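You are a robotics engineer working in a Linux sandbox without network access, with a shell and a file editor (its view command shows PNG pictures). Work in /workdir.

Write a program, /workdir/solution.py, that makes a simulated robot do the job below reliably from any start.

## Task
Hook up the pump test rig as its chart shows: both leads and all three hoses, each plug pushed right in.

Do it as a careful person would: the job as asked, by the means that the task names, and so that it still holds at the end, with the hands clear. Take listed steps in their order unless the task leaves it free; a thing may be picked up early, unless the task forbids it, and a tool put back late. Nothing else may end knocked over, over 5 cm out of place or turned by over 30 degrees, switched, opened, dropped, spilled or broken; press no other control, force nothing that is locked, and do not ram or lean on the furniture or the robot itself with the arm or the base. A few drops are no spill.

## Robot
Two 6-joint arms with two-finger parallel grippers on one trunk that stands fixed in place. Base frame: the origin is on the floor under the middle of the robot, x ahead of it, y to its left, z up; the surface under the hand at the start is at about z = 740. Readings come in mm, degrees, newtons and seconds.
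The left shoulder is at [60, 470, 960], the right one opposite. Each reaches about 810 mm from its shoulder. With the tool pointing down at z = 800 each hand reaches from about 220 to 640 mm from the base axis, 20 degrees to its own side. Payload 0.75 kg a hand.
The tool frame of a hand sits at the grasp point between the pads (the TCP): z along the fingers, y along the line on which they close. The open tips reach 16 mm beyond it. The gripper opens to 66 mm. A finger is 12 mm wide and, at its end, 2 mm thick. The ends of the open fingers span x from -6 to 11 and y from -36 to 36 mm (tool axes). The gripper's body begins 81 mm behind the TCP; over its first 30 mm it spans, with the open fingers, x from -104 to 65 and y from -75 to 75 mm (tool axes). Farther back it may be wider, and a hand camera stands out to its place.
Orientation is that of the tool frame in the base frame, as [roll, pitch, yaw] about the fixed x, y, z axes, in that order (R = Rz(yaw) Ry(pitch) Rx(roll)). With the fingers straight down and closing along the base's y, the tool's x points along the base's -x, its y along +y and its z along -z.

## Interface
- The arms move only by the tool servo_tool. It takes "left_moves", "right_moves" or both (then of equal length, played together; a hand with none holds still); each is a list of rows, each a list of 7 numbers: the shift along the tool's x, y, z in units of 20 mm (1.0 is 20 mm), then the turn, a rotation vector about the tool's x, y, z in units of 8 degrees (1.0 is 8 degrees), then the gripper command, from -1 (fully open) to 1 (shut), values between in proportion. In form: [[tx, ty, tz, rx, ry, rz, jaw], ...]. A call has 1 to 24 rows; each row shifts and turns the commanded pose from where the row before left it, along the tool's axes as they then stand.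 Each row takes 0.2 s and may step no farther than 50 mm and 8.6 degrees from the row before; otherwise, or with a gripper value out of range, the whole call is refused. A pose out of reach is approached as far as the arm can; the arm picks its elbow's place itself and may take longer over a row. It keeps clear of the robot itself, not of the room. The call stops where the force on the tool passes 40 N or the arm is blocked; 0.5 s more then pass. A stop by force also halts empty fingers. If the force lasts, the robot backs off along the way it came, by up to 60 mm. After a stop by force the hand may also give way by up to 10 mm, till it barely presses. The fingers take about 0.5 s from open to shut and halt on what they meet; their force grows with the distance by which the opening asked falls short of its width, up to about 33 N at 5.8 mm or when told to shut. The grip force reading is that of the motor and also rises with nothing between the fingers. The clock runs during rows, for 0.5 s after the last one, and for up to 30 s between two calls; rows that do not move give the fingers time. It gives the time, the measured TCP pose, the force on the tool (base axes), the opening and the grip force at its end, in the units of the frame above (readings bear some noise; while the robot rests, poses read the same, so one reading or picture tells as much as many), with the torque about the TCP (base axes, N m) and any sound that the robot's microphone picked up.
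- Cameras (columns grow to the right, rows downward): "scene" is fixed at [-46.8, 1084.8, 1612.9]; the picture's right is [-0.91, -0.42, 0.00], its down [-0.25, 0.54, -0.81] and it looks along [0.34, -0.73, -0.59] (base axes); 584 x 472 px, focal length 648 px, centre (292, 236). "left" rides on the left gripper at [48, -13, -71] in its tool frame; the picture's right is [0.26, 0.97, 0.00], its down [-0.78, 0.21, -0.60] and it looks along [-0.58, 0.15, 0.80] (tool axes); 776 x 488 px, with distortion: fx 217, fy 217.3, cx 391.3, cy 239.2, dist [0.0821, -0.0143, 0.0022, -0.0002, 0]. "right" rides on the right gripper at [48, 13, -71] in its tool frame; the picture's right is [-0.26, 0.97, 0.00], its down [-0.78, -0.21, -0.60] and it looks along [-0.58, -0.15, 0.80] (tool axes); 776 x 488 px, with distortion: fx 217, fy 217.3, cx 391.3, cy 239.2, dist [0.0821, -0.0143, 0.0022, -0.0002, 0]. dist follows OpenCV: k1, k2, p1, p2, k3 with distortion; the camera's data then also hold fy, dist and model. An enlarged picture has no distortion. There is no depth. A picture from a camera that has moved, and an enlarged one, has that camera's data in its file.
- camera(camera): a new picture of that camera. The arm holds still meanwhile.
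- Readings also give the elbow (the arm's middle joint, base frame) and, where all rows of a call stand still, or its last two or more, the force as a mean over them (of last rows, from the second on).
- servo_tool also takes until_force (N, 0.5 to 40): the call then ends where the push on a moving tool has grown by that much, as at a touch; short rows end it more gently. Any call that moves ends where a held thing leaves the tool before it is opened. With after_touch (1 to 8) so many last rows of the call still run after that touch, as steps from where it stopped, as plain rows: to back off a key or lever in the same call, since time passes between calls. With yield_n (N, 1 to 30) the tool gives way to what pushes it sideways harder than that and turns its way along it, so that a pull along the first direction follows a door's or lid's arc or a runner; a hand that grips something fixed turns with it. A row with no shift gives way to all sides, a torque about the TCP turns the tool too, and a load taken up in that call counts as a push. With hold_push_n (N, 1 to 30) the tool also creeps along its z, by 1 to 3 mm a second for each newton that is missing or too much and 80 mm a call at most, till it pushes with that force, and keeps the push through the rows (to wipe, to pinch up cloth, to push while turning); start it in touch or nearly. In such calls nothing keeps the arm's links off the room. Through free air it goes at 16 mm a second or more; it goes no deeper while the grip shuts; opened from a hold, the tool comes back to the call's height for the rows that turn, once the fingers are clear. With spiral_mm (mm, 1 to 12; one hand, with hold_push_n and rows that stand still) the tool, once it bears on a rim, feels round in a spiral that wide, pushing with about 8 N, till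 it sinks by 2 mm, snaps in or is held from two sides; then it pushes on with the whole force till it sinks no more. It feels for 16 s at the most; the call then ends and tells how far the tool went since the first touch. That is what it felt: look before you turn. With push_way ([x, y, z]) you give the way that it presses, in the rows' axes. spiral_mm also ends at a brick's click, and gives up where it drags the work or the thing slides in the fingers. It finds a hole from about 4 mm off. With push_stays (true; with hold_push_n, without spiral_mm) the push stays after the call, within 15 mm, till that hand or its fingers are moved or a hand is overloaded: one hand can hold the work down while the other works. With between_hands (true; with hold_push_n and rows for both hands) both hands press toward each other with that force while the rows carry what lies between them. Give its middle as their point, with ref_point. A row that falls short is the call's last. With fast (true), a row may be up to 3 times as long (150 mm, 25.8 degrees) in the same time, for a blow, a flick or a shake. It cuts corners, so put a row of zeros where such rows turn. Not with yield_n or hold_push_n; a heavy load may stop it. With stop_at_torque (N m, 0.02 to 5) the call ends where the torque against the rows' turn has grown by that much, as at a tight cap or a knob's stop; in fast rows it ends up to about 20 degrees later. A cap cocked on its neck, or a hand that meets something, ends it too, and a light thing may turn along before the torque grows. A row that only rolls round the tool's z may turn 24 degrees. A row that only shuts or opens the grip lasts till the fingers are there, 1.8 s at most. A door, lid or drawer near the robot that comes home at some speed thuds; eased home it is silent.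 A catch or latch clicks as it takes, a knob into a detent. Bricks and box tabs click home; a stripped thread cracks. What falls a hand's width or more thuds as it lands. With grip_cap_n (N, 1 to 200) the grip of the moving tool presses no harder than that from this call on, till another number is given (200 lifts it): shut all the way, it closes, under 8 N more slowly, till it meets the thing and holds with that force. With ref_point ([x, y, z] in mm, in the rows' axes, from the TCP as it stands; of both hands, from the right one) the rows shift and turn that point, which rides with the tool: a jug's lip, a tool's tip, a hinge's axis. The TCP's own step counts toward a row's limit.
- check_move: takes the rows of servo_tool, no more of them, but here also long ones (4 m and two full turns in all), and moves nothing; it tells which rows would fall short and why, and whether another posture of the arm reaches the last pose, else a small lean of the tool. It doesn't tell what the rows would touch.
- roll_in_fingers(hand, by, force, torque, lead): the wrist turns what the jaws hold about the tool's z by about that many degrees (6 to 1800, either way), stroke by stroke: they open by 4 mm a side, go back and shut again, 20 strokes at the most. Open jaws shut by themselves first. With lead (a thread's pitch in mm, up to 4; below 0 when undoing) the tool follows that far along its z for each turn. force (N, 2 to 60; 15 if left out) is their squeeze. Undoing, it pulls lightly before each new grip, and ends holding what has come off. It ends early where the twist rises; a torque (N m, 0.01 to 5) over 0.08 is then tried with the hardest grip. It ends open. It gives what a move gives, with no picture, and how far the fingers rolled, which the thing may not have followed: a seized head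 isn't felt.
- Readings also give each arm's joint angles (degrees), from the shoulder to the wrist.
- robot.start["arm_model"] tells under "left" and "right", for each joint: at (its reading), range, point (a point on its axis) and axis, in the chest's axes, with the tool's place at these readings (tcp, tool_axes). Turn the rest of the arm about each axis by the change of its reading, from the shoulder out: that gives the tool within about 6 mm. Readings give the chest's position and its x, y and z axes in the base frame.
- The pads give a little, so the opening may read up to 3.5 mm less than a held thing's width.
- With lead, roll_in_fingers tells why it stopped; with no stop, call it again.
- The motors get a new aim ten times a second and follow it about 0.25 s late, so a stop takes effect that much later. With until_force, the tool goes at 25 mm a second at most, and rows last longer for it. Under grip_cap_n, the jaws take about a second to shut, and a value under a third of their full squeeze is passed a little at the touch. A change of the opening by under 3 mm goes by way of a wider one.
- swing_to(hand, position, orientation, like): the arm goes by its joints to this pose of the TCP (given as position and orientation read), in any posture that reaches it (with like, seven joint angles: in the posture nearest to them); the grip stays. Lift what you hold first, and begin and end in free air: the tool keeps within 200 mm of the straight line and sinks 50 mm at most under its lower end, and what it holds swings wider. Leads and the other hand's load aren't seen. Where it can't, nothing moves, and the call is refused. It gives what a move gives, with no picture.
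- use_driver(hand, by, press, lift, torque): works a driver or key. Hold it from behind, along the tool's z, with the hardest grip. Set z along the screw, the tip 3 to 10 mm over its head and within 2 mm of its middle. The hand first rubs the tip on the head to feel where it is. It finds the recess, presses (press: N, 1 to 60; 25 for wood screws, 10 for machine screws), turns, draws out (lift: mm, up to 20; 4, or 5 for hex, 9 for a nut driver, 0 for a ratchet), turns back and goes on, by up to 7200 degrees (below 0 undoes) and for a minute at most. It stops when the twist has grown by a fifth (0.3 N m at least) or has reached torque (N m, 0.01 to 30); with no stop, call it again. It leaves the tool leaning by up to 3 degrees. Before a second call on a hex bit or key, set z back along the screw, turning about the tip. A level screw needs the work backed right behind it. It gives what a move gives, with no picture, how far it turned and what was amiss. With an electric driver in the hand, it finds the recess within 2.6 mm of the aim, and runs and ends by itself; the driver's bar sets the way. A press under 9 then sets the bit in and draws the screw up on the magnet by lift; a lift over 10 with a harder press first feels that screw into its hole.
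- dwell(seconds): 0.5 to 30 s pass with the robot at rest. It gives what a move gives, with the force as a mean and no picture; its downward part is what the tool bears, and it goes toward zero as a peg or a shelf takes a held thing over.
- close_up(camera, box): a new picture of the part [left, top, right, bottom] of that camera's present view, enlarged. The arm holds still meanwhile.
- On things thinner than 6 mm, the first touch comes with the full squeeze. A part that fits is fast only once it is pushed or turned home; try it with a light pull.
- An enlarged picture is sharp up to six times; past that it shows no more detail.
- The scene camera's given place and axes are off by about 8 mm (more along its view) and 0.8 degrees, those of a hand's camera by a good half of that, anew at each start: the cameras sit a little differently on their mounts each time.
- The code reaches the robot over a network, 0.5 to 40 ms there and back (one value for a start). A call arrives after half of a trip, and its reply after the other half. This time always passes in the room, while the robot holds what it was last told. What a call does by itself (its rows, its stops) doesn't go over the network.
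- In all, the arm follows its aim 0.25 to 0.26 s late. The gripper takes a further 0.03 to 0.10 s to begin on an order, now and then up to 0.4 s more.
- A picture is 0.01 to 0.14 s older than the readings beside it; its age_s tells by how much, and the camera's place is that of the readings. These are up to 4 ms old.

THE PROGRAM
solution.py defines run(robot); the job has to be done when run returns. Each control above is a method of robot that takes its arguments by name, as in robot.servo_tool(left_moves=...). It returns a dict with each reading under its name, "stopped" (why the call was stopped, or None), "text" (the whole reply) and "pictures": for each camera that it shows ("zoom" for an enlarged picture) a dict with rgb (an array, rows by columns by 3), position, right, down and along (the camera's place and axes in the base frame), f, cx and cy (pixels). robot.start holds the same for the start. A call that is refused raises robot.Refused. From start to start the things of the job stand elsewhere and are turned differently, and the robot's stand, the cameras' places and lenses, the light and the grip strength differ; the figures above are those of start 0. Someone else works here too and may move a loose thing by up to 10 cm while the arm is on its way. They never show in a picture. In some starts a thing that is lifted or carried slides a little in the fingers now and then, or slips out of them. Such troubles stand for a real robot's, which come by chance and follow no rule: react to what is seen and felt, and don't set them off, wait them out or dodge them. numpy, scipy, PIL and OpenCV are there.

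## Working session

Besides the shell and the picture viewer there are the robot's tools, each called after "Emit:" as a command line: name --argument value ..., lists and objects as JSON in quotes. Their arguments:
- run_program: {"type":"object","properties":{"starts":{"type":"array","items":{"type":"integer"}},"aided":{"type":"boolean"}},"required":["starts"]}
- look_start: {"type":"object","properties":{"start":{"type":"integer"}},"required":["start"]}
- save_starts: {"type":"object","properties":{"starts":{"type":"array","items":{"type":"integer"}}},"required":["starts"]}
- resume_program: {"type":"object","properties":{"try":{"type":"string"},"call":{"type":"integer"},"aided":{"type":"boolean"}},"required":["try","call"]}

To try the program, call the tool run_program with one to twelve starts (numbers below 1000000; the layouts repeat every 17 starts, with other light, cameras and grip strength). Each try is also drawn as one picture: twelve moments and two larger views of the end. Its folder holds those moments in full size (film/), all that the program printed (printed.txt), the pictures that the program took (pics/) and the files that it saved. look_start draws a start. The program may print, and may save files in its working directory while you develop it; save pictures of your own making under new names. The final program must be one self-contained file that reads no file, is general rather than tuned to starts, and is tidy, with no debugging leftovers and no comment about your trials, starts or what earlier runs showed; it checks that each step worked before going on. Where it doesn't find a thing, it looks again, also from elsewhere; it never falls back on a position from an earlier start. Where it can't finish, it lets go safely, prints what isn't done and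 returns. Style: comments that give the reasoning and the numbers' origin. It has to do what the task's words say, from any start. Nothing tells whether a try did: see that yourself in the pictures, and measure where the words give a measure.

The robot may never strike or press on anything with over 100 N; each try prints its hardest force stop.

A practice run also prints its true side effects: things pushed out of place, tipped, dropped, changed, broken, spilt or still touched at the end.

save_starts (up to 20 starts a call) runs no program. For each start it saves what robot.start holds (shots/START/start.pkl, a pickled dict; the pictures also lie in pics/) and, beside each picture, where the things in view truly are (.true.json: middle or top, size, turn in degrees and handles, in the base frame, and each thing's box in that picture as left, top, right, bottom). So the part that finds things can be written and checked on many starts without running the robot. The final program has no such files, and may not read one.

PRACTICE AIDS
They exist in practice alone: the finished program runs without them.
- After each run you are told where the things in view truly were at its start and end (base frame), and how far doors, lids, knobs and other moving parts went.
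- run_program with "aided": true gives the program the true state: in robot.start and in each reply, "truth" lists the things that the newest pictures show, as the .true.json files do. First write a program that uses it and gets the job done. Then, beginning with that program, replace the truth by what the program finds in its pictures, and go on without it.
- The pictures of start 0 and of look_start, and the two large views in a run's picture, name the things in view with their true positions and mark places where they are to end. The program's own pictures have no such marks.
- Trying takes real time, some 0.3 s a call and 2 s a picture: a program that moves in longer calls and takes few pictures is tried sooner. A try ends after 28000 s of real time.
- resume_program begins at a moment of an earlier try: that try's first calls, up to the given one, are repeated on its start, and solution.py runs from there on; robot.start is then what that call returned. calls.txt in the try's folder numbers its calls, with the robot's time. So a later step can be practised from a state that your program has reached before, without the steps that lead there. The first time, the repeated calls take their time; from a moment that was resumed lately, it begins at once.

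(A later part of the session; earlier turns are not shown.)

```bash
cd /workdir && cat src/b_things.py
```

```text
# -------------------------------------------------------------------------------- fingers

def finger(side, opening):
    """The last 26 mm of a finger as a wedge in the tool frame, measured from its silhouette."""
    corners = np.array([[7.6, 0, 16], [-2.6, 0, 16], [7.4, 1.9, 16], [-2.4, 1.9, 16],
                        [15.2, 2.5, -10], [-11.65, 2.5, -10], [12.65, 13.1, -10],
                        [-11.65, 13.1, -10]])
    return (corners + [0, opening / 2, 0]) * [1, side, 1]


def clear_of_fingers(view, points):
    """Whether the lines of sight to points (base frame) pass both fingers by."""
    eye, ends = apply(inv(view.tool), view.pose[:3, 3]), apply(inv(view.tool), points)
    x, y, z = np.moveaxis(eye + np.linspace(0.1, 1, 60)[:, None] * (ends - eye)[..., None, :],
                          -1, 0)
    back, out = 16 - z, np.abs(y) - view.opening / 2
    thickness = 3 + 0.5 * back + np.maximum(back - 35, 0) * 3  # the carriers bulge behind
    return ~((back > -1) & (np.abs(x - 2.5) < 6 + 0.35 * back)
             & (out > -0.5) & (out < thickness)).any(-1)


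def fit_fingers(view, given, opening):
    """The tool's pose in the camera's axes, from the dark fingertips before a lighter ground."""
    def marks(pose):
        both = [outline(view, pose, finger(side, opening), 120) for side in (1, -1)]
        points, normals = (np.vstack(part) for part in zip(*both))
        return points[points[:, 2] > -9], normals[points[:, 2] > -9]

    image = -view.grey
    start, = best_matches(view, image, [shift(z=d) @ given for d in range(-12, 13, 3)], marks, 80)
    return fit_pose(view, image, given, [6, 6, 6, 0.5, 0.5, 0.5], marks, [20, 12, 8, 5, 3], start)


# ------------------------------------------------------------------------------------ rig

# The rig's frame has its origin in the mouth of PUMP POWER, x into the rig and z up. All
# sockets lie on its y axis, so one row of holes with these gaps tells where the rig stands.
SOCKETS = {"TIMER IN": 239.3, "TIMER OUT": 179.2, "SUPPLY OUT": 89.0, "PUMP POWER": 0.0,
           "PUMP IN": -56.1, "PUMP OUT": -112.1, "TANK FEED": -191.3, "TANK RETURN": -261.4,
           "GAUGE IN": -349.8, "GAUGE OUT": -413.9}
ROW = np.array([[0, y, 0] for y in SOCKETS.values()])
TABLE = 740.0
SOCKET_HEIGHT = 51.3  # above the table
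RING_RADIUS = 11.0    # the light disc round each hole


def circle(count):
    angles = np.linspace(0, 2 * np.pi, count, endpoint=False)
    return np.stack([np.cos(angles), np.sin(angles)], 1)


def find_holes(view):
    """Pixels of the dark ellipses that have an even, lighter ring round them."""
    found = []
    for level in (25, 35, 50, 70, 95, 125, 160, 200):
        count, labels, stats, middles = cv2.connectedComponentsWithStats(
            (view.grey < level).astype(np.uint8), connectivity=4)
        for label in range(1, count):
            left, top, width, height, area = stats[label]
            if not 4 <= area <= 3000 or area < 0.45 * width * height:
                continue
            rows, columns = np.nonzero(labels[top:top + height, left:left + width] == label)
            variances, axes = np.linalg.eigh(np.cov(columns, rows, bias=True) + np.eye(2) / 12)
            radii = 2 * np.sqrt(variances)
            if radii[1] > 3 * radii[0] or abs(area / (np.pi * radii.prod()) - 1) > 0.15:
                continue
            rim = circle(24) @ (axes * radii).T
            ring = sample(view.grey, middles[label] + np.stack([1.8 * rim, 2.2 * rim]))
            depth = np.percentile(ring, 5) - view.grey[top + rows, left + columns].min()
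            if depth > 30 and ring.std() < 0.2 * depth:
                found.append((depth, middles[label]))
    holes = []
    for _, middle in sorted(found, key=lambda item: -item[0]):
        if all(np.linalg.norm(middle - other) > 3 for other in holes):
            holes.append(middle)
    return np.reshape(holes, (-1, 2))


def pair_up(view, places, holes, tolerance):
    """Indices of the places (base frame) that have a hole near their pixel, and of the holes."""
    gaps = np.linalg.norm(view.see(places)[:, None] - holes, axis=2)
    paired = np.flatnonzero(gaps.min(1) < tolerance)
    return paired, gaps.argmin(1)[paired]


def match_row(view, holes):
    """The rig's pose that explains most of the holes, or None if it explains under five.

    Three holes in line, taken for three of the sockets, fix the row in space whatever the
    error of the hand's reading; the other holes then confirm or refute the guess.
    """
    eye, rays = view.pose[:3, 3], view.rays(holes) @ view.pose[:3, :3].T
    ahead = np.flatnonzero((rays[:, 0] > 0.15) & (rays[:, 2] < -0.05))
    ahead = ahead[np.argsort(-rays[ahead, 1] / rays[ahead, 0])]
    first, middle, last = np.array(list(itertools.combinations(ROW[:, 1], 3))).T
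    share = (middle - first) / (last - first)
    best, most = None, 4
    for i, j, k in itertools.combinations(ahead, 3):
        if abs(unit(np.cross(rays[i], rays[k])) @ rays[j]) > 0.008:
            continue
        a, b = np.linalg.lstsq(rays[[i, k]].T, rays[j], rcond=None)[0]
        left, right = np.outer(a / (1 - share), rays[i]), np.outer(b / share, rays[k])
        scale = (first - last) / np.linalg.norm(left - right, axis=1)
        along = unit(left - right)
        origins = eye + left * scale[:, None] - along * first[:, None]
        # The row runs across the robot, about level and at about the sockets' height.
        likely = ((along[:, 1] > np.cos(np.radians(25)))
                  & (np.abs(origins[:, 2] - TABLE - SOCKET_HEIGHT) < 60))
        for origin, way in zip(origins[likely], along[likely]):
            paired, _ = pair_up(view, origin + ROW[:, 1:2] * way, holes, 2.5)
            if len(paired) > most:
                square = unit(np.cross(way, [0, 0, 1]))
                best = frame(np.stack([square, way, np.cross(square, way)], 1), origin)
                most = len(paired)
    return best


def circle_marks(view, pose, radius):
    """Points round a circle in a socket's face, with their outward normals in the picture."""
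    points = radius * np.c_[np.zeros(48), circle(48)]
    pixels = view.pixels(apply(pose, points))
    normals = unit(np.roll(pixels, -1, 0) - np.roll(pixels, 1, 0))[:, ::-1] * [1, -1]
    return points, normals * np.sign(normals[0] @ (pixels[0] - pixels[24]))


def fit_ring(view, socket, marks, reach):
    """A socket's pose, given to within reach (mm), and the share of its edges that is seen."""
    expected = inv(view.pose) @ socket
    per_mm = view.focal[0] / np.linalg.norm(expected[:3, 3])
    start, = best_matches(view, view.grey, [expected], marks, int(reach * per_mm),
                          blur=0.35 * per_mm)
    pose, support = fit_pose(view, view.grey, expected, [1.5, 3, 3, 0.01, 0.5, 0.5], marks,
                             per_mm * np.array([1.2, 0.8, 0.6]), start)
    return frame(socket[:3, :3], (view.pose @ pose)[:3, 3]), support


def fit_socket(view, socket, hole_radius):
    """An empty socket's pose from the edges of its hole and its ring, and the fit's support."""
    def marks(pose):
        ring, outward = circle_marks(view, pose, RING_RADIUS)
        hole, inward = circle_marks(view, pose, hole_radius)
        # The light ring falls off to dark both outward and inward.
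        return np.vstack([ring, hole]), np.vstack([outward, -inward])

    return fit_ring(view, socket, marks, 12)


# ---------------------------------------------------------------------------------- plugs

class Shape:
    """A plug in its own frame: x along the pin, the origin in the middle of the body's front."""

    def __init__(self, width, corner, length, chamfer, pin, hole_radius):
        self.width, self.length, self.pin, self.hole_radius = width, length, pin, hole_radius
        quarter = circle(24)[:7]
        section = np.vstack([(width / 2 - corner + corner * quarter) * signs
                             for signs in itertools.product((1, -1), repeat=2)])
        # Cross sections from the chamfered front to the rear edge, which is rounded by 2 mm.
        insets = [(0, chamfer), (-1.3, 0)] + [(2 - length - 2 * s, 2 - 2 * c)
                                              for c, s in circle(12)[:4]]
        self.body = np.vstack([np.c_[np.full(28, x), section * (1 - 2 * inset / width)]
                               for x, inset in insets])
        self.boot = np.vstack([np.c_[np.full(12, x), 5.5 * circle(12)] for x in (-30, -45)])
        self.middle = np.array([-length / 2, 0, 0])

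    def marks(self, view, pose):
        """The body's outline, without the stretch that the cable's boot hides or crosses."""
        points, normals = outline(view, pose, self.body, 80)
        free = outside_by(view.pixels(apply(pose, self.boot)), view.pixels(apply(pose, points))) > 0
        return points[free], normals[free]


# Sizes in mm, from silhouettes of the plugs seen from several sides.
LEAD = Shape(width=15.8, corner=5.2, length=30.3, chamfer=1.4, pin=9.5, hole_radius=3.2)
HOSE = Shape(width=16.9, corner=5.8, length=30.9, chamfer=2.2, pin=14.7, hole_radius=4.0)


TINTS = ("red", "green", "blue", "yellow")


def tint(view, colour):
    """An image that is high where the picture has a cable's colour."""
    red, green, blue = np.moveaxis(view.rgb, 2, 0)
    if colour == "black":  # by ratio, so that a black plug stands out even from its own shadow
        return -60 * np.log(view.rgb.max(2) + 3)
    return {"red": red - np.maximum(green, blue), "green": green - np.maximum(red, blue),
            "blue": blue - np.maximum(red, green), "yellow": np.minimum(red, green) - blue}[colour]


def disc(diameter):
    return cv2.getStructuringElement(cv2.MORPH_ELLIPSE, (diameter, diameter))


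def cable_behind(view, image, plug):
    """How clearly a thin stripe of the plug's colour leads away behind its boot."""
    back, across = np.meshgrid(np.arange(-60, -44, 2.0), np.arange(-15, 15.1), indexing="ij")
    points = apply(plug, np.stack([back, across, np.full_like(back, -2)], -1))
    values = sample(image, view.see(points))
    ridge = values[:, 6:-6] - np.maximum(values[:, :-12], values[:, 12:])
    return np.median((ridge * view.shows(view.see(points))[:, 6:-6]).max(1))


def find_plugs(view, colour, shape, rig):
    """The poses of the plugs of one colour that lie on the table, with their fits' support."""
    image = tint(view, colour)
    # In a plan of the table, 2 mm to the pixel, a plug's body is a patch too thick for a cable
    # (10 mm) and too thin for anything else of its colour (45 mm).
    x, y = np.meshgrid(np.arange(-400, -12, 2.0), np.arange(-600, 340, 2.0), indexing="ij")
    plan = apply(rig, np.stack([x, y, np.full_like(x, shape.width / 2 - SOCKET_HEIGHT)], -1))
    pixels = view.see(plan)
    thick = cv2.erode(sample(image, pixels), disc(5))
    patches = cv2.GaussianBlur(cv2.morphologyEx(thick, cv2.MORPH_TOPHAT, disc(21)), (0, 0), 2)
    slant = np.linalg.norm(plan - view.pose[:3, 3], axis=2) / (view.pose[2, 3] - TABLE)
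    patches *= view.shows(pixels, 8) & (slant < 1.9)
    peaks = np.argwhere((patches > 6) & (patches == cv2.dilate(patches, disc(9))))
    peaks = peaks[clear_of_fingers(view, plan[tuple(peaks.T)])]

    def marks(pose):
        return shape.marks(view, pose)

    found = []
    for peak in sorted(map(tuple, peaks), key=lambda at: -patches[at])[:6]:
        guesses = [inv(view.pose) @ frame(rz(yaw), plan[peak]) @ shift(*-shape.middle)
                   for yaw in range(-90, 90, 12)]
        per_mm = view.focal[0] / np.linalg.norm(guesses[0][:3, 3])
        pose, = best_matches(view, image, guesses, marks, int(9 * per_mm) + 1)
        pose, support = fit_pose(view, image, pose, [5, 5, 2, 2, 2, 10], marks, [4, 3, 2, 2])
        plug = view.pose @ pose
        turned = plug @ frame(rz(180), 2 * shape.middle)
        if cable_behind(view, image, turned) > cable_behind(view, image, plug) + patches[peak] / 3:
            plug = turned
        if support > 0.5 and is_coloured(view, colour, shape, plug):
            found.append((support, plug))
    return distinct(found, shape, 13)


def distinct(sightings, shape, gap):
    """The best of the (worth, pose) pairs for each plug; those within the gap show the same one."""
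    kept = []
    for worth, plug in sorted(sightings, key=lambda item: -item[0]):
        if all(np.linalg.norm(apply(plug, shape.middle) - apply(other, shape.middle)) > gap
               for _, other in kept):
            kept.append((worth, plug))
    return kept


def is_coloured(view, colour, shape, plug):
    """Whether the middle of a supposed plug has the right colour."""
    core = shape.middle + np.array(list(itertools.product((-9, -3, 3, 9), (-4, 0, 4), (0, 3))))
    pixels = view.see(apply(plug, core))[None]
    rgb = np.median(sample(view.rgb, pixels)[0], 0)
    if colour == "black":
        around = view.see(apply(plug, shape.middle + np.c_[28 * circle(24), np.zeros(24)]))
        ground = np.percentile(sample(view.rgb, around[None])[0].max(1), 70)
        return rgb.max() < 0.8 * ground and np.ptp(rgb) < 0.25 * rgb.max() + 3
    others = [np.median(sample(tint(view, other), pixels)) for other in TINTS if other != colour]
    return np.median(sample(tint(view, colour), pixels)) > max(0.18 * rgb.max(), *others)


def levelled(plug, up=(0, 0, 1)):
    """The plug's pose without its roll, which doesn't matter to a round pin."""
    side = unit(np.cross(up, plug[:3, 0]))
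    return frame(np.stack([plug[:3, 0], side, np.cross(plug[:3, 0], side)], 1), plug[:3, 3])


def fit_rolled(view, image, expected, spread, marks, reaches, starts):
    """The best fit of a plug that its cable's twist may have rolled to any angle."""
    def rolled(roll):
        def rolled_marks(pose):
            points, normals = marks(pose @ frame(rx(roll)))
            return points @ rx(roll).T, normals
        return rolled_marks

    fits = [fit_pose(view, image, expected, spread, rolled(roll), reaches, start)
            for start in starts for roll in (0, -22, 22, 45)]
    return max(fits, key=lambda fit: fit[1])


def refit_plug(view, colour, shape, plug):
    """A lying plug's pose from a close picture, given to about 10 mm, and the fit's support."""
    def marks(pose):
        return shape.marks(view, pose)

    image, expected = tint(view, colour), inv(view.pose) @ levelled(plug)
    per_mm = view.focal[0] / np.linalg.norm(expected[:3, 3])
    guesses = [expected @ shift(*shape.middle) @ frame(rz(yaw), (0, 0, up)) @ shift(*-shape.middle)
               for yaw in (-10, -5, 0, 5, 10) for up in (-4, 0, 4)]
    starts = best_matches(view, image, guesses, marks, int(12 * per_mm), keep=3, blur=0.3 * per_mm)
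    pose, support = fit_rolled(view, image, expected, [6, 6, 4, 10, 4, 6], marks,
                               per_mm * np.array([1.5, 1.0, 0.7, 0.5]), starts)
    plug = levelled(view.pose @ pose)
    return plug, support * is_coloured(view, colour, shape, plug)


def fit_held(view, colour, shape, held):
    """A gripped plug's pose in the tool frame, given roughly, and the fit's support.

    The pads keep it in their middle plane, so it can only slide and pivot in that plane.
    """
    tool = inv(view.pose) @ view.tool
    fingers = [view.pixels(apply(tool, finger(side, view.opening))) for side in (1, -1)]

    def marks(pose):
        points, normals = shape.marks(view, pose)
        if colour != "black":
            return points, normals
        # Black on the black fingers shows no edge: keep the points with open view beyond them.
        beyond = view.pixels(apply(pose, points)) + per_mm * normals
        free = np.minimum(*(outside_by(corners, beyond) for corners in fingers)) > 0
        return points[free], normals[free]

    image, expected = tint(view, colour), tool @ held
    per_mm = view.focal[0] / np.linalg.norm(expected[:3, 3])
    guesses = [expected @ shift(*shape.middle) @ frame(ry(pitch), (along, 0, 0))
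               @ shift(*-shape.middle) for pitch in (-12, -6, 0, 6, 12) for along in (-4, 0, 4)]
    starts = best_matches(view, image, guesses, marks, int(3 * per_mm), keep=3, blur=0.25 * per_mm)
    pose, support = fit_rolled(view, image, expected, [4, 0.5, 4, 10, 6, 1], marks,
                               per_mm * np.array([1.2, 0.8, 0.5, 0.4]), starts)
    return levelled(inv(tool) @ pose, held[:3, 2]), support


def fit_seated(view, colour, shape, mouth):
    """How far a plug stands out of a socket (mm), or None if none of this colour shows in it."""
    plug, support = refit_plug(view, colour, shape, mouth)
    if support < 0.5 or plug[:3, 0] @ mouth[:3, 0] < np.cos(np.radians(15)):
        return None
    body = view.see(apply(plug, shape.body))

    def marks(pose):
        points, normals = circle_marks(view, pose, RING_RADIUS)
        free = outside_by(body, view.pixels(apply(pose, points))) > 3
        return points[free], normals[free]

    ring, support = fit_ring(view, mouth, marks, 8)
    # One picture doesn't tell distance well, so only the offset across the line of sight counts.
    ways = np.stack([mouth[:3, 0], mouth[:3, 1], plug[:3, 3] - view.pose[:3, 3]], 1)
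    gap, aside, _ = np.linalg.solve(ways, (ring - plug)[:3, 3])
    # The ring's fitted edge is its chamfer's, which lies 0.4 mm before the plug's seat.
    return gap + 0.4 if support > 0.3 and abs(aside) < 2.5 else None
```

```bash
cd /workdir && cat src/c_arm.py src/d_plan.py
```

```text
# ------------------------------------------------------------------------------------ arm

# Half the dead band that friction leaves between a joint's command and its angle (degrees;
# waist, shoulder, elbow, forearm roll, wrist pitch, hand roll), a little under its usual size.
DEAD_BAND = np.array([0.27, 0.55, 0.33, 0.15, 0.12, 0.15])
# Their stiffness in N m per degree, from loading each in turn against a seated plug.
STIFFNESS = np.array([1.3, 2.4, 2.8, 1.0, 1.3, 0.5])
# How far each joint's reading is likely to be off; the 2 to 6 degrees lie mostly in the wrist.
JOINT_ERROR = np.array([0.7, 1.0, 1.0, 2.5, 2.0, 4.0])
OPEN = 66.0


class Failed(Exception):
    """A step didn't work; the text tells what was seen or felt."""


def hand_pose(position, pitch, yaw=0.0):
    """The tool pointing down, leaning its fingers forward by pitch, and turned by yaw."""
    return frame(rz(yaw) @ ry(180 - pitch), position)


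class Arm:
    """One arm with its camera. Poses are true ones, as far as the arm has been calibrated."""

    def __init__(self, robot, name):
        self.robot, self.name = robot, name
        self.side = 1 if name == "left" else -1
        model = robot.start["arm_model"][name]
        shoulder, elbow, wrist = np.array(model["point"])[[1, 3, 5]]
        self.shoulder = shoulder + robot.start["chest position"]
        self.links = np.linalg.norm([elbow - shoulder, wrist - elbow, model["tcp"] - wrist], axis=1)
        self.take(robot.start)
        self.aim = self.read.copy()  # the command that the robot holds
        self.slack = np.zeros(6)     # where each joint's command stands in its dead band
        self.offsets = np.zeros(6)   # true joint angles less their readings
        self.opening = OPEN
        # The camera in the tool frame: as the robot gives it, and as the fingertips show it.
        self.given_mount = inv(self.read) @ View(robot.start["pictures"][name]).given
        self.mount = self.given_mount
        self.rig = None              # the rig's pose as this arm's camera finds it
        self.sightings = []          # joint readings, with the sockets seen and their rays

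    def take(self, reply):
        angles = reply[self.name + "_orientation"]
        self.read = frame(Rotation.from_euler("xyz", angles, degrees=True).as_matrix(),
                          reply[self.name + "_position"])
        self.force = np.array(reply[self.name + "_contact_force"])
        self.width = reply[self.name + "_grip_width"]
        self.heard = reply.get("heard") or ""
        self.reply = reply

    @property
    def pose(self):
        return self.pose_at(self.joints(self.read) + self.offsets)

    def joints(self, pose):
        """Waist, upper arm from the vertical, elbow, and the wrist's three angles."""
        upper, fore, hand = self.links
        wrist = pose[:3, 3] - hand * pose[:3, 2] - self.shoulder
        span = np.linalg.norm(wrist)
        line = np.arctan2(np.hypot(wrist[0], wrist[1]), wrist[2])
        above = np.arccos(np.clip((upper**2 + span**2 - fore**2) / (2 * upper * span), -1, 1))
        below = np.arccos(np.clip((fore**2 + span**2 - upper**2) / (2 * fore * span), -1, 1))
        big = np.degrees([np.arctan2(wrist[1], wrist[0]), line - above, above + below])
        rest = (rz(big[0]) @ ry(big[1] + big[2])).T @ pose[:3, :3]
        return np.r_[big, np.degrees([np.arctan2(rest[1, 2], rest[0, 2]),
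                                      np.arccos(np.clip(rest[2, 2], -1, 1)),
                                      np.arctan2(rest[2, 1], -rest[2, 0])])]

    def pose_at(self, q):
        upper = rz(q[0]) @ ry(q[1])
        fore = upper @ ry(q[2])
        hand = fore @ rz(q[3]) @ ry(q[4]) @ rz(q[5])
        return frame(hand, self.shoulder + self.links @ [upper[:, 2], fore[:, 2], hand[:, 2]])

    def margin(self, pose):
        """Degrees to spare before a joint's limit, a straight elbow or a straight wrist."""
        q = self.joints(pose)
        return min(80 - q[1], q[2] - 22, 150 - q[2], q[4] - 12, 115 - q[4],
                   (150 - abs(q[3])) / 3, (168 - abs(q[5])) / 2)

    def path(self, start, goal, step):
        """Poses up to the goal, at most step mm and a quarter as many degrees apart.

        The TCP goes straight. The hand turns as it would if the joints ran evenly, which keeps
        the wrist from flipping on the way.
        """
        first, last = self.joints(start), self.joints(goal)
        way = goal[:3, 3] - start[:3, 3]
        count = int(max(np.linalg.norm(way), 4 * np.linalg.norm(last - first)) / step) + 1
        return [frame(self.pose_at(first + (last - first) * k / count)[:3, :3],
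                      start[:3, 3] + way * k / count) for k in range(1, count + 1)]

    def send(self, aims):
        """Plays a list of commanded poses; fails if the robot stops on the way."""
        jaw = float(np.clip(1 - 2 * self.opening / OPEN, -1, 1))
        poses = [self.aim]
        for goal in aims:
            # A row may step 50 mm and 8.6 degrees; a longer step is cut into equal parts.
            start, step = poses[-1], six_of(inv(poses[-1]) @ goal)
            parts = int(max(np.linalg.norm(step[:3]) / 45, np.linalg.norm(step[3:]) / 8)) + 1
            poses += [start @ nudge(step * k / parts) for k in range(1, parts + 1)]
        for first in range(0, len(poses) - 1, 24):
            part = poses[first:first + 25]
            rows = [(six_of(inv(start) @ goal) / [20, 20, 20, 8, 8, 8]).tolist() + [jaw]
                    for start, goal in zip(part, part[1:])]
            try:
                self.take(self.robot.servo_tool(**{self.name + "_moves": rows}))
            except self.robot.Refused as why:
                raise Failed(f"a move was refused: {why}") from why
            self.aim = part[-1]
            if self.reply["stopped"]:
                # The robot has put its command back at the hand.
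                self.aim, self.slack = self.read.copy(), np.zeros(6)
                raise Failed(self.reply["stopped"])

    def travel(self, *waypoints, step=25.0):
        """Goes through the waypoints, with every joint led across its dead band."""
        before = self.joints(self.read)
        sag = inv(self.pose_at(before + self.slack)) @ self.aim
        aims, start, slack, moved = [], self.pose, self.slack, np.zeros(6)
        for goal in waypoints:
            moved = self.joints(goal) - self.offsets - before
            for pose in self.path(start, goal, step):
                q = self.joints(pose) - self.offsets
                slack = np.clip(slack + 10 * (q - before), -DEAD_BAND, DEAD_BAND)
                aims.append(self.pose_at(q + slack) @ sag)
                before = q
            start = goal
        self.send(aims)
        # A joint that hardly had to move may have stuck; then its slack took up the step.
        stuck = np.where(np.abs(moved) < 0.6, before - self.joints(self.read), 0)
        self.slack = np.clip(slack + stuck, -DEAD_BAND, DEAD_BAND)

    def levers(self, point):
        """How a point of the tool moves for each degree of each joint (base axes)."""
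        return slopes(lambda q: apply(self.pose_at(q), point), self.joints(self.pose))[1]

    def creep(self, angles):
        """Takes the command gently to these joint angles, a few mm away."""
        self.send([self.pose_at((self.joints(self.aim) + angles) / 2), self.pose_at(angles)])

    def grip(self, opening):
        self.opening = opening
        self.send([self.aim] * 3)

    def look(self, about=None, half=None):
        """A picture; enlarged if given points (base frame) and the half width (px) to show."""
        wide = View(self.robot.start["pictures"][self.name])
        wide.pose = self.pose @ self.mount
        if about is None:
            view = View(self.robot.camera(camera=self.name)["pictures"][self.name])
        else:
            half = np.array([half, half * wide.size[1] / wide.size[0]])
            middle = np.clip(wide.see(about).reshape(-1, 2).mean(0), half, wide.size - half)
            box = [int(edge) for edge in np.r_[middle - half, middle + half]]
            view = View(self.robot.close_up(camera=self.name, box=box)["pictures"]["zoom"])
        # An enlarged picture has axes of its own, turned toward its part of the view.
        view.pose = wide.pose @ frame((inv(self.read @ self.given_mount) @ view.given)[:3, :3])
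        view.tool, view.opening = self.pose, self.width
        return view

    def find_mount(self):
        """Places the camera on the hand by where it sees the open fingertips."""
        view = self.look(apply(self.pose, [0, 0, 5]), 160)
        tool, support = fit_fingers(view, inv(view.pose) @ self.pose, OPEN)
        if support > 0.6:
            self.mount = inv(tool) @ inv(view.pose) @ self.pose @ self.mount
        return support > 0.6

    def sight_rig(self):
        """Looks for the sockets and, with all sightings so far, refits the rig and the joints."""
        view = self.look()
        holes = find_holes(view)
        rig = match_row(view, holes) if len(holes) >= 5 else None
        if rig is not None:
            sockets, paired = pair_up(view, apply(rig, ROW), holes, 2.5)
        elif self.rig is not None and len(holes):
            rig = self.rig
            sockets, paired = pair_up(view, apply(rig, ROW), holes, 10)
        else:
            return 0
        self.sightings.append((self.joints(self.read), sockets, view.rays(holes[paired])))

        def rig_at(x):
            return frame(rz(x[9]), x[6:9])

        def misses(x):
            found = []
            for q, seen, rays in self.sightings:
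                places = apply(inv(self.pose_at(q + x[:6]) @ self.mount) @ rig_at(x), ROW[seen])
                found.append(places - rays * np.linalg.norm(places, axis=1, keepdims=True))
            return np.concatenate(found).ravel()

        likely = np.r_[np.zeros(6), rig[:2, 3], TABLE + SOCKET_HEIGHT, 0]
        stiffness = np.diag(1 / np.r_[JOINT_ERROR, 50, 50, 1.5, 5] ** 2)
        x = likely
        for scale in (30, 15, 8, 4, 2, 1.5, 1.5):
            miss, jacobian = slopes(misses, x)
            weighted = jacobian.T / (1 + (miss / scale) ** 2) / 0.7 ** 2
            x = x - np.linalg.solve(weighted @ jacobian + stiffness,
                                    weighted @ miss + stiffness @ (x - likely))
        self.offsets, self.rig = x[:6], rig_at(x)
        return len(sockets)

# ------------------------------------------------------------------------------- planning

# The rig's solid parts in its own frame, as (low corner, high corner): base plate, timer,
# supply, pump, its motor, tank, its cap, gauge, its dial, and the chart behind them all.
RIG_BOXES = np.array([
    [[-6, -453, -52], [110, 280, -45]], [[0, 149, -52], [110, 274, 69]],
    [[0, 40, -52], [110, 140, 79]], [[0, -140, -52], [110, 32, 54]],
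    [[20, -125, 0], [110, 20, 92]], [[0, -300, -52], [110, -151, 88]],
    [[20, -255, 0], [110, -200, 104]], [[0, -447, -52], [110, -314, 54]],
    [[20, -420, 0], [110, -345, 130]], [[95, -320, 0], [200, 200, 500]]], float)


def box_points(low, high):
    spans = [np.linspace(a, b, int((b - a) / 18) + 2) for a, b in zip(low, high)]
    return np.array(list(itertools.product(*spans)))


# The hand behind the fingertips, in the tool frame: finger carriers, body, the bracket that
# stands out ahead of it, and the camera.
HAND_POINTS = np.vstack([box_points(*box) for box in (
    [(-12, -27, -30), (16, 27, -10)], [(-22, -58, -81), (26, 58, -38)],
    [(-35, -75, -135), (35, 75, -81)], [(-104, -28, -135), (-35, 28, -81)],
    [(35, -35, -111), (65, 35, -68)])])

# The plug's axis crosses the pads' middle 5 mm above their tips, which then stay 1 to 2 mm off
# the table, and 19 mm behind the body's front, which leaves that end free for the socket.
PAD_POINT = np.array([2.5, 0, 11])
GRIP_BACK = 19.0
PLAY = 13.0          # how much wider than a plug the fingers open to pass it
LOOK_HEIGHT = 58.0   # above its grasp the hand sees a plug whole and clears plugged cables
STAND_OFF = 36.0     # of the body's front from the rig while it is carried and looked at
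CARRY_HEIGHT = 35.0  # over the sockets, to pass the plugs that are already in
PITCHES = np.arange(5, 50, 5)    # the fingers' lean toward the rig, from straight down
ROLLS = np.arange(-30, 31, 10)   # the hand's turn about the pin at the socket
TWISTS = np.arange(-20, 21, 10)  # how far the closing fingers turn the lying plug


def clearance(rig, pose):
    """The least distance from the hand, fingertips aside, to the rig or the table."""
    points = apply(inv(rig) @ pose, HAND_POINTS)
    gaps = np.maximum(RIG_BOXES[:, 0] - points[:, None], points[:, None] - RIG_BOXES[:, 1])
    to_rig = np.linalg.norm(np.maximum(gaps, 0), axis=2) + np.minimum(gaps.max(2), 0)
    return min(to_rig.min(), points[:, 2].min() + SOCKET_HEIGHT)


def held_at(pitch):
    """The plug's pose in the tool frame when it is gripped with the fingers at this lean."""
    return frame(ry(pitch - 180), PAD_POINT) @ shift(GRIP_BACK)


def twisted(plug, twist):
    """A lying plug, turned about the point where it is gripped."""
    return plug @ shift(-GRIP_BACK) @ frame(rz(twist)) @ shift(GRIP_BACK)


def socket_pose(rig, name, roll=0.0):
    return rig @ frame(rx(roll), (0, SOCKETS[name], 0))


def ease(arm, poses):
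    """How comfortably the arm takes these poses; below 0 it can't, or comes too near the rig."""
    worst = min(arm.margin(pose) for pose in poses)
    if worst < 0:
        return worst
    return min(worst, 12, min(clearance(arm.rig, pose) - 4 for pose in poses))


def grasp_ease(arm, plug):
    """For each twist (rows) and pitch, how comfortably an arm sees and grips a plug (rig frame)."""
    def at(grasp):
        return ease(arm, [grasp, shift(z=LOOK_HEIGHT) @ grasp])

    lying = levelled(arm.rig @ plug)
    return np.array([[at(twisted(lying, twist) @ inv(held_at(pitch))) for pitch in PITCHES]
                     for twist in TWISTS])


def socket_ease(arm, socket):
    """For each pitch (rows) and roll (columns), how comfortably an arm plugs into a socket."""
    def at(mouth, tool):
        poses = [mouth @ shift(*way) @ tool
                 for way in ((0, 0, 0), (-STAND_OFF, 0, -10), (-STAND_OFF, 0, CARRY_HEIGHT))]
        return min(ease(arm, poses), arm.margin(mouth @ shift(10) @ tool))

    return np.array([[at(socket_pose(arm.rig, socket, roll), inv(held_at(pitch)))
                      for roll in ROLLS] for pitch in PITCHES])


Way = collections.namedtuple("Way", "score arm twist pitch roll spot")


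def best_way(arm, at_plug, at_goal, spot=None):
    """The grip to choose, given the eases at both ends; its score is -inf if none will do.

    A lean of 30 degrees suits both the view and the push. More lean, and a roll about the
    pin toward the shoulder, reach farther; less keeps the wrist bent straight ahead of it.
    """
    twist, pitch, roll = np.meshgrid(TWISTS, PITCHES, ROLLS, indexing="ij")
    eases = np.minimum(at_plug[..., None], at_goal)
    costs = 0.25 * abs(twist) + 0.15 * (abs(pitch - 30) + abs(roll))
    scores = np.where(eases >= 0, eases - costs, -np.inf)
    best = np.unravel_index(scores.argmax(), scores.shape)
    return Way(scores[best], arm, twist[best], pitch[best], roll[best], spot)


def plan(arms, plug, socket, courses):
    """The best way to take a plug (rig frame) to a socket.

    Where no grip suits both, the way leads to a spot on the table, clear of the cables'
    courses, at which the plug can be gripped anew.
    """
    def direct(eases):
        return max((best_way(arm, eases[arm], at_socket[arm]) for arm in arms),
                   key=lambda way: way.score)

    at_socket = {arm: socket_ease(arm, socket) for arm in arms}
    at_plug = {arm: grasp_ease(arm, plug) for arm in arms}
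    ways = [direct(at_plug)]
    if ways[0].score == -np.inf:
        for x, aside in itertools.product((-80, -120), range(-150, 151, 30)):
            y = np.clip(SOCKETS[socket] + aside, -400, 230)  # the table's clear part
            spot = shift(x, y, 8 - SOCKET_HEIGHT)
            at_spot = {arm: grasp_ease(arm, spot) for arm in arms}
            cost = abs(aside) / 30 + 6 * sum(crowding(course, spot) for course in courses)
            for arm in arms:
                way = best_way(arm, at_plug[arm], at_spot[arm][TWISTS == 0].T, spot)
                ways.append(way._replace(score=min(way.score, direct(at_spot).score) - cost))
    return max(ways, key=lambda way: way.score)


def view_pose(spot, pitch):
    """The hand that has this spot 240 mm off, in the part of its picture that no finger hides."""
    return hand_pose(spot, pitch) @ shift(-23, 0, -170)


def leg(cable, socket):
    """Points (rig x, y) along the half of a cable that hangs from this socket once it is in."""
    here = SOCKETS[socket]
    half = np.mean([SOCKETS[end] for end in cable.sockets]) - here
    across, out = circle(120)[:30].T
    # Seen from above, the U between sockets 150 mm apart is half an ellipse 195 mm long; between
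    # those 240 mm apart it is 172 mm long and more pointed.
    return np.c_[(0.52 * abs(half) - 234) * out,
                 here + half * (1 - across ** (0.4 + abs(half) / 125))]


def straight_course(plug):
    """Points (rig x, y) along a lying plug and the straight half of the U behind it."""
    return apply(plug, np.outer(np.arange(0, -180, -10), [1, 0, 0]))[:, :2]


def crowding(course, plug):
    """From 1 where a cable runs over a lying plug to 0 where the open fingers pass it easily."""
    body = apply(plug, np.outer([0, -12, -24, -36], [1, 0, 0]))[:, None, :2]
    return np.clip((32 - np.linalg.norm(course - body, axis=2).min()) / 32, 0, 1)


def side_door(plug, legs):
    """How far to its left the fingers come down and go up, to get at a plug under hanging legs."""
    return min(range(-45, 46, 5), key=lambda aside: abs(aside) / 250 + sum(
        crowding(course, plug @ shift(y=aside)) for course in legs))


def best_order(cables):
    """The order in which the plugs are least covered by other cables.

    From 130 mm off the rig a plugged cable hangs too low to be pushed aside, so it counts more.
    """
    def cost(early, late):
        return (sum(crowding(leg(early, socket), plug) * np.interp(plug[0, 3], [-130, -90], [4, 1])
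                    for socket in early.sockets for plug in late.plugs)
                + sum(crowding(straight_course(other), plug)
                      for other in late.plugs for plug in early.plugs))

    costs = {pair: cost(*pair) for pair in itertools.permutations(cables, 2)}
    return min(itertools.permutations(cables),
               key=lambda order: sum(costs[pair] for pair in itertools.combinations(order, 2)))
```

```bash
cd /workdir && cat src/e_job.py
```

```text
# ------------------------------------------------------------------------------ one plug

def grip_plug(way, cable, guess, door=0.0, roll=0.0):
    """From above a plug, looks at it closely and grips it; returns its pose in the tool frame.

    With a door, the fingers come down that far to its left and cross just over it, so that they
    push a cable that hangs above it aside instead of catching it between them.
    """
    arm, shape = way.arm, cable.shape
    plug, support = refit_plug(arm.look(apply(guess, shape.middle), 85), cable.colour, shape, guess)
    trace(' refit', round(support, 2), six_of(inv(levelled(guess)) @ plug), round(plug[2, 3], 1))
    if support < 0.5:
        cable.duds.append(inv(arm.rig) @ guess)
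        raise Failed("the plug doesn't show where it was seen")
    plug, tool = twisted(plug, way.twist) @ frame(rx(roll)), inv(held_at(way.pitch))
    arm.grip(shape.width + PLAY + 0.3 * abs(way.twist))
    arm.travel(*(plug @ shift(0, y, z) @ tool
                 for y, z in ((door, LOOK_HEIGHT), (door, 20), (0, 20))), step=10)
    for _ in range(3):
        arm.travel(plug @ tool, step=8)
        off = apply(inv(plug) @ arm.pose, PAD_POINT) + [GRIP_BACK, 0, 0]
        trace(' off', off, arm.force)
        if np.abs(off).max() < 3:
            arm.grip(0)
            trace(' grip', arm.width)
            check_grip(arm, shape)
            return held_at(way.pitch) @ shift(-off[0], 0, -off[2])
    raise Failed("the fingers don't get down beside the plug")


def check_grip(arm, shape):
    # The pads give about 1 mm; a plug gripped by its corners is 2 mm wider, with a cable more.
    if not shape.width - 3 < arm.width < shape.width + 2:
        raise Failed(f"the fingers hold {arm.width:.1f} mm, which isn't one plug")


def line_up(arm, cable, held, mouth, margin):
    """Shows plug and socket to the camera together; returns their poses as it sees them.

    Seen from one place, the two share the error of the hand's reading, so it cancels.
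    """
    shape = cable.shape
    for _ in range(3):
        # Held low and toward the camera's side, the plug leaves the ring and a margin in view.
        eye, top = apply(inv(held), arm.mount[:3, 3]), shape.width / 2
        drop = margin + RING_RADIUS + top + STAND_OFF * (eye[2] - top) / eye[0]
        arm.travel(mouth @ shift(-STAND_OFF, 0.4 * eye[1], -max(0, drop)) @ inv(held), step=15)
        check_grip(arm, shape)
        before = held
        held, support = fit_held(arm.look(apply(arm.pose @ held, [-20, 0, 0]), 90),
                                 cable.colour, shape, held)
        trace(' held', round(support, 2), six_of(inv(before) @ held), arm.width)
        if support < 0.45:
            raise Failed("the plug doesn't show clearly between the fingers")
        if ease(arm, [mouth @ inv(held)]) < -3 or apply(inv(held), PAD_POINT)[0] > -10:
            raise Failed("the plug has slid too far in the fingers")
        if np.abs(six_of(inv(before) @ held)).max() < 4:
            break
    seen, support = fit_socket(arm.look(mouth[:3, 3], 65), mouth, shape.hole_radius)
    trace(' socket', round(support, 2), six_of(inv(mouth) @ seen)[:3])
    if support < 0.35:
        raise Failed("the socket doesn't show")
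    return held, seen


class Insertion:
    """Feeds a held plug's pin into a socket. Depths are those of the pin's tip, in mm."""

    def __init__(self, arm, shape, held, mouth):
        self.arm, self.mouth, self.pin = arm, mouth, held @ shift(shape.pin)
        # A joint that reverses first crosses its dead band, up to 17 mm at the hand. So the pin
        # comes in on a line along which the waist, too, keeps turning one way.
        waist = np.sin(np.radians(arm.joints(mouth @ inv(self.pin))[0]))
        self.slant = -np.copysign(max(0, 0.4 - abs(waist)), waist)

    def hand_at(self, depth):
        return (shift(y=self.slant * min(0, depth + 2)) @ self.mouth @ shift(depth)
                @ inv(self.pin))

    def joints_at(self, depth):
        return self.arm.joints(self.hand_at(depth))

    @property
    def depth(self):
        return (inv(self.mouth) @ self.arm.pose @ self.pin)[0, 3]

    @property
    def error(self):
        """The way from the pin's tip to its line."""
        return ((self.hand_at(self.depth) - self.arm.pose) @ self.pin)[:3, 3]

    def approach(self):
        """Steers the pin into the mouth, which takes it from about 2 mm off; says if it is there."""
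        arm = self.arm
        senses = np.sign(self.joints_at(-2) - self.joints_at(-20))[:3]
        arm.travel(self.hand_at(-24), self.hand_at(-11), step=4)
        for _ in range(14):
            trace('    a', np.r_[self.depth, -self.error[1:]], arm.force)
            depth, miss = self.depth, np.linalg.norm(self.error)
            if depth > 0 or (depth > -1.5 and miss > 2):
                break
            # The farther off the line for the way that is left, the shorter the step.
            ahead = np.clip(2 - 0.4 * depth - 1.2 * miss, 0.5, 2)
            step = self.joints_at(depth + ahead) - self.joints_at(depth)
            steer = 0.7 * np.linalg.solve(arm.levers(self.pin[:3, 3])[:, :3], self.error)
            step[:3] = senses * np.maximum(senses * (step[:3] + steer), 0)
            arm.creep(arm.joints(arm.aim) + step)
        arm.slack[:3] = senses * DEAD_BAND[:3]
        return np.linalg.norm(self.error) < 2

    def push(self, most=25.0):
        """Pushes, with up to so many newtons, till the plug has snapped in and goes no farther.

        A command that simply lay deeper would press sideways nearly as hard as forward, and jam
        the plug. So all but 2 mm of its lead is turned into a pure force along the pin.
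        """
        arm = self.arm
        lead = arm.joints(arm.aim) - self.joints_at(self.depth)
        per_newton = np.degrees(self.mouth[:3, 0] @ arm.levers(self.pin[:3, 3])) / 1000 / STIFFNESS
        goal, snapped = self.depth, False
        for _ in range(20):
            before = self.depth
            goal = max(goal, before) + 2
            force = 1.5 * (goal - before - 2)
            # The latch takes about 13 N. A pin that stalls in the first 3 mm is on the rim.
            if force > (10 if before < 3 else most):
                break
            arm.creep(self.joints_at(before + 2) + lead + force * per_newton)
            trace(f'    p {force:.0f}', np.r_[self.depth, -self.error[1:]], arm.force, arm.heard)
            if snapped and self.depth < before + 0.6:
                break
            snapped |= "snap" in arm.heard
        arm.creep(self.joints_at(self.depth - 1) + lead)  # so the hand won't spring when it opens
        return snapped


def plug_in(arm, cable, held, mouth):
    """Puts a held plug home; after a miss it draws back and looks again from another place."""
    for margin in (4, 10, 0, 7):
        held, seen = line_up(arm, cable, held, mouth, margin)
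        insertion = Insertion(arm, cable.shape, held, seen)
        if any(insertion.approach() for _ in range(3)) and insertion.push():
            return
        trace(' MISSED')
        arm.travel(insertion.hand_at(-8), step=5)
    raise Failed("the plug doesn't snap in")


def carry(arm, goal):
    """Takes the hand off the rig, over the plugs that are in, and to its goal."""
    back = min(0, -STAND_OFF - GRIP_BACK - apply(inv(arm.rig), arm.pose[:3, 3])[0])
    first = shift(back) @ arm.pose
    height = arm.rig[2, 3] + CARRY_HEIGHT + PAD_POINT[2]
    arm.travel(first, *(shift(z=height - pose[2, 3]) @ pose for pose in (first, goal)), goal,
               step=18)


def let_go(arm, shape):
    """Opens just enough to leave the plug without touching its neighbours, and draws off."""
    arm.grip(shape.width + PLAY)
    arm.travel(arm.pose @ shift(z=-35), step=12)
    arm.grip(OPEN)


# ------------------------------------------------------------------------------------ job

class Cable:
    """A lead or a hose, with the sockets that the chart gives it, the left one first."""

    def __init__(self, colour, shape, *sockets):
        self.colour, self.shape, self.sockets = colour, shape, sockets
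        self.seated = set()  # the sockets that have their plug
        self.plugs = []      # where its loose plugs were last seen (rig frame), left to right
        self.duds = []       # sightings that a closer look didn't bear out
        self.failures = 0

    @property
    def free(self):
        return [socket for socket in self.sockets if socket not in self.seated]

    def legs(self):
        return [leg(self, socket) for socket in self.sockets if socket in self.seated]

    def courses(self):
        """Roughly where it runs now."""
        return self.legs() + [straight_course(plug) for plug in self.plugs]

    def next_plug(self):
        """The plug to take next and its socket; left goes to left, so the U isn't twisted."""
        def cost(pair):
            plug, socket = pair
            return abs(plug[1, 3] - SOCKETS[socket]) / 150 + sum(
                crowding(leg(self, socket), other) for other in self.plugs if other is not plug)

        pairs = sorted(zip(itertools.cycle(self.plugs), self.free), key=cost)
        return pairs[self.failures % len(pairs)]


# Places on the table (rig frame) to look at, the likeliest row first; each view spans 200 mm.
SPOTS = np.array([(x, y) for x in (-125, -60, -240) for y in (200, 30, -140, -310)]
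                 + [(-125, -450)], float)


# A latched plug can slide 2 mm; its gap is measured to 0.3 mm, so this much counts as right in.
HOME = 0.8


class Job:
    def __init__(self, robot):
        self.arms = [Arm(robot, "right"), Arm(robot, "left")]
        self.active = None      # the arm that is over the table
        self.confirmed = set()  # the sockets whose plugs were last seen right in
        self.cables = [Cable("red", LEAD, "TIMER IN", "SUPPLY OUT"),
                       Cable("black", LEAD, "TIMER OUT", "PUMP POWER"),
                       Cable("blue", HOSE, "PUMP IN", "TANK FEED"),
                       Cable("yellow", HOSE, "PUMP OUT", "GAUGE IN"),
                       Cable("green", HOSE, "TANK RETURN", "GAUGE OUT")]

    def go(self, arm, goal):
        """Takes an empty hand up, across as low as the rig allows, and down to its goal."""
        if self.active not in (None, arm):
            self.park(self.active)
        self.active = arm
        for height in np.arange(TABLE + 130, 1000, 25):
            start, end = (shift(z=max(0, height - pose[2, 3])) @ pose for pose in (arm.pose, goal))
            if arm.rig is None or all(clearance(arm.rig, pose) > 15
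                                      for pose in arm.path(start, end, 25)):
                break
        arm.travel(start, end, goal)

    def park(self, arm):
        """Takes an arm back to its own side, out of the other's way."""
        self.go(arm, hand_pose([250, 440 * arm.side, 1010], 15))
        self.active = None

    def bring_camera(self, spot, pitches):
        """Shows a spot (rig frame) to a hand's camera and returns that arm, or None."""
        options = [(rank + 1.5 * (arm is not self.active), arm,
                    view_pose(apply(arm.rig, spot), pitch))
                   for arm in self.arms for rank, pitch in enumerate(pitches)]
        for _, arm, pose in sorted(options, key=lambda option: option[0]):
            if ease(arm, [pose]) > 5:
                self.go(arm, pose)
                return arm
        return None

    def survey(self, arm):
        """Finds the rig with one arm, and by that the errors of its camera and its joints."""
        side = arm.side
        for y, pitch in ((150, 50), (300, 35), (50, 60)):
            self.go(arm, hand_pose([420, side * y, 1050], pitch))
            if arm.find_mount():
                break
        good = 0
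        for x, y, pitch, yaw in ((400, 40, 45, 0), (410, 260, 35, -20), (380, 150, 55, 0),
                                 (360, 0, 35, 0), (380, 330, 45, -30), (330, 120, 30, -10)):
            self.go(arm, hand_pose([x, side * y, 950], pitch, side * yaw))
            good += arm.sight_rig() >= 5
            if good == 2:
                break
        if arm.rig is None:
            raise Failed("the rig's sockets were not found")
        # Two more looks from close by, at the two ends of this arm's part of the rig.
        x, y = arm.rig[:2, 3]
        far_end, pitch = (200, 15) if side > 0 else (-380, 30)
        for pose in (hand_pose([x - 90, y + far_end, 860], pitch),
                     hand_pose([x - 90, side * 30, 850], 45)):
            self.go(arm, pose)
            arm.sight_rig()
        trace(arm.name, six_of(arm.rig), arm.offsets, [len(s[1]) for s in arm.sightings])

    def search(self, cables, spots):
        """Looks over the table, spot by spot, till it has the loose plugs of these cables."""
        found = {cable: [] for cable in cables}
        for x, y in spots:
            arm = self.bring_camera([x, y, 8 - SOCKET_HEIGHT], (0, 10, 20, 30))
            if arm is None:
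                continue
            view = arm.look()
            for cable in cables:
                for support, plug in find_plugs(view, cable.colour, cable.shape, arm.rig):
                    # Of two equally clear sightings, the nearer one is the more exact.
                    worth = support - np.linalg.norm((plug - view.pose)[:3, 3]) / 2000
                    plug = inv(arm.rig) @ plug
                    worth -= 0.15 * sum(np.linalg.norm((plug - dud)[:3, 3]) < 15
                                        for dud in cable.duds)
                    found[cable].append((worth, plug))
                found[cable] = distinct(found[cable], cable.shape, 22)[:len(cable.free)]
            if all(sum(worth > 0.6 for worth, _ in found[cable]) == len(cable.free)
                   for cable in cables):
                break
        for cable in cables:
            cable.plugs = sorted((plug for _, plug in found[cable]), key=lambda plug: -plug[1, 3])
            trace(cable.colour, [(round(w, 2), p[:3, 3].round(), round(heading(p))) for w, p in found[cable]])

    def move(self, cable, plug, socket):
        """Takes a plug (rig frame) to its socket, or else to where the other arm can."""
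        courses = [course for other in self.cables if other is not cable
                   for course in other.courses()]
        way = plan(self.arms, plug, socket, courses)
        door = side_door(twisted(plug, way.twist),
                         [course for other in self.cables for course in other.legs()])
        trace('==', cable.colour, socket, round(way.score, 1), way.arm.name, way.twist, way.pitch, way.roll, f'DOOR {door}' if door else '', '' if way.spot is None else ('RELAY', six_of(way.spot)))
        if way.score == -np.inf:
            raise Failed("no arm reaches the plug")
        arm, tool = way.arm, inv(held_at(way.pitch))
        self.go(arm, shift(z=LOOK_HEIGHT) @ twisted(levelled(arm.rig @ plug), way.twist) @ tool)
        try:
            held = grip_plug(way, cable, arm.rig @ plug, door)
            grasp = arm.pose @ shift(y=door)
            arm.travel(shift(z=16) @ arm.pose, shift(z=20) @ grasp, step=12)
            cable.plugs = [other for other in cable.plugs if other is not plug]
            if way.spot is not None:
                cable.plugs.append(way.spot)
                carry(arm, shift(z=3) @ arm.rig @ way.spot @ tool)
                return
            try:
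                mouth = socket_pose(arm.rig, socket, way.roll)
                carry(arm, shift(z=CARRY_HEIGHT) @ mouth @ shift(-STAND_OFF) @ inv(held))
                plug_in(arm, cable, held, mouth)
                cable.seated.add(socket)
            except Failed:
                cable.plugs.append(plug)
                if arm.width > 3:  # still held, so it is laid back rather than dropped
                    carry(arm, shift(z=2) @ grasp)
                raise
        finally:
            let_go(arm, cable.shape)

    def connect(self, cable):
        """Plugs in both ends of a cable; after two failures it leaves the rest for later."""
        allowed = cable.failures + 2
        for _ in range(6):
            if not cable.free or cable.failures == allowed:
                break
            try:
                # A plug is looked for afresh each time: its cable or someone may have moved it.
                near = np.mean([plug[:2, 3] - [15, 0] for plug in cable.plugs]
                               or [[-120, SOCKETS[cable.free[0]]]], 0)
                self.search([cable], [near] + sorted(SPOTS, key=lambda at: np.hypot(*(at - near))))
                if not cable.plugs:
                    raise Failed("no loose plug was found")
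                self.move(cable, *cable.next_plug())
            except Failed as why:
                print(f"Setback with the {cable.colour} cable: {why}")
                cable.failures += 1

    def measure(self, cable, socket):
        """How far a socket's plug stands out (mm), or None if it shows from neither side."""
        for pitches in ((30, 40, 20), (45, 55, 15)):
            arm = self.bring_camera([-15, SOCKETS[socket], 0], pitches)
            if arm is not None:
                mouth = socket_pose(arm.rig, socket)
                view = arm.look(apply(mouth, [-15, 0, 0]), 65)
                gap = fit_seated(view, cable.colour, cable.shape, mouth)
                trace('inspect', socket, gap and round(gap, 2))
                if gap is not None:
                    return gap
        return None

    def press_home(self, cable, socket, gap):
        """Grips a plug that stands out of its socket and pushes it in."""
        anyhow = np.full((len(TWISTS), len(PITCHES)), np.inf)
        way = max((best_way(arm, anyhow, socket_ease(arm, socket)) for arm in self.arms),
                  key=lambda way: way.score)
        trace('== PRESS', cable.colour, socket, round(way.score, 1), way.arm.name, way.pitch, way.roll)
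        arm, plug = way.arm, socket_pose(way.arm.rig, socket, way.roll) @ shift(-gap)
        self.go(arm, plug @ shift(z=LOOK_HEIGHT) @ inv(held_at(way.pitch)))
        try:
            held = grip_plug(way, cable, plug, roll=way.roll)
            # Within its latch a plug slides easily; from farther out it has to snap in anew.
            Insertion(arm, cable.shape, held, arm.pose @ held @ shift(gap)).push(
                13 if gap < 2.2 else 25)
        finally:
            let_go(arm, cable.shape)

    def inspect(self, cable, socket):
        """Sees to it that a plug is still right in, since later cables may have tugged at it."""
        for presses_left in (2, 1, 0):
            gap = self.measure(cable, socket)
            if gap is None:
                cable.seated.discard(socket)
                return
            cable.seated.add(socket)
            if gap < HOME:
                self.confirmed.add(socket)
                return
            if presses_left:
                self.press_home(cable, socket, gap)

    def work(self):
        for arm in self.arms:
            self.park(arm)
        for arm in self.arms:
            self.survey(arm)
        self.search(self.cables, SPOTS[:4])
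        owners = {socket: cable for cable in self.cables for socket in cable.sockets}
        for _ in range(4):
            self.confirmed.clear()
            for cable in best_order([cable for cable in self.cables if cable.free]):
                self.connect(cable)
            for socket in SOCKETS:
                try:
                    self.inspect(owners[socket], socket)
                except Failed as why:
                    print(f"Setback at {socket}: {why}")
            if len(self.confirmed) == len(SOCKETS):
                break

    def clear_away(self):
        """Leaves both hands open and away from the rig."""
        if self.active is not None:
            self.active.grip(OPEN)
            self.park(self.active)


def run(robot):
    job = Job(robot)
    for step in (job.work, job.clear_away):
        try:
            step()
        except Failed as why:
            print(f"Gave up: {why}")
    missing = [f"{cable.colour} in {socket}" for cable in job.cables for socket in cable.sockets
               if socket not in job.confirmed]
    print("Not done: " + ", ".join(missing) if missing else "All ten plugs are seen right in.")
```

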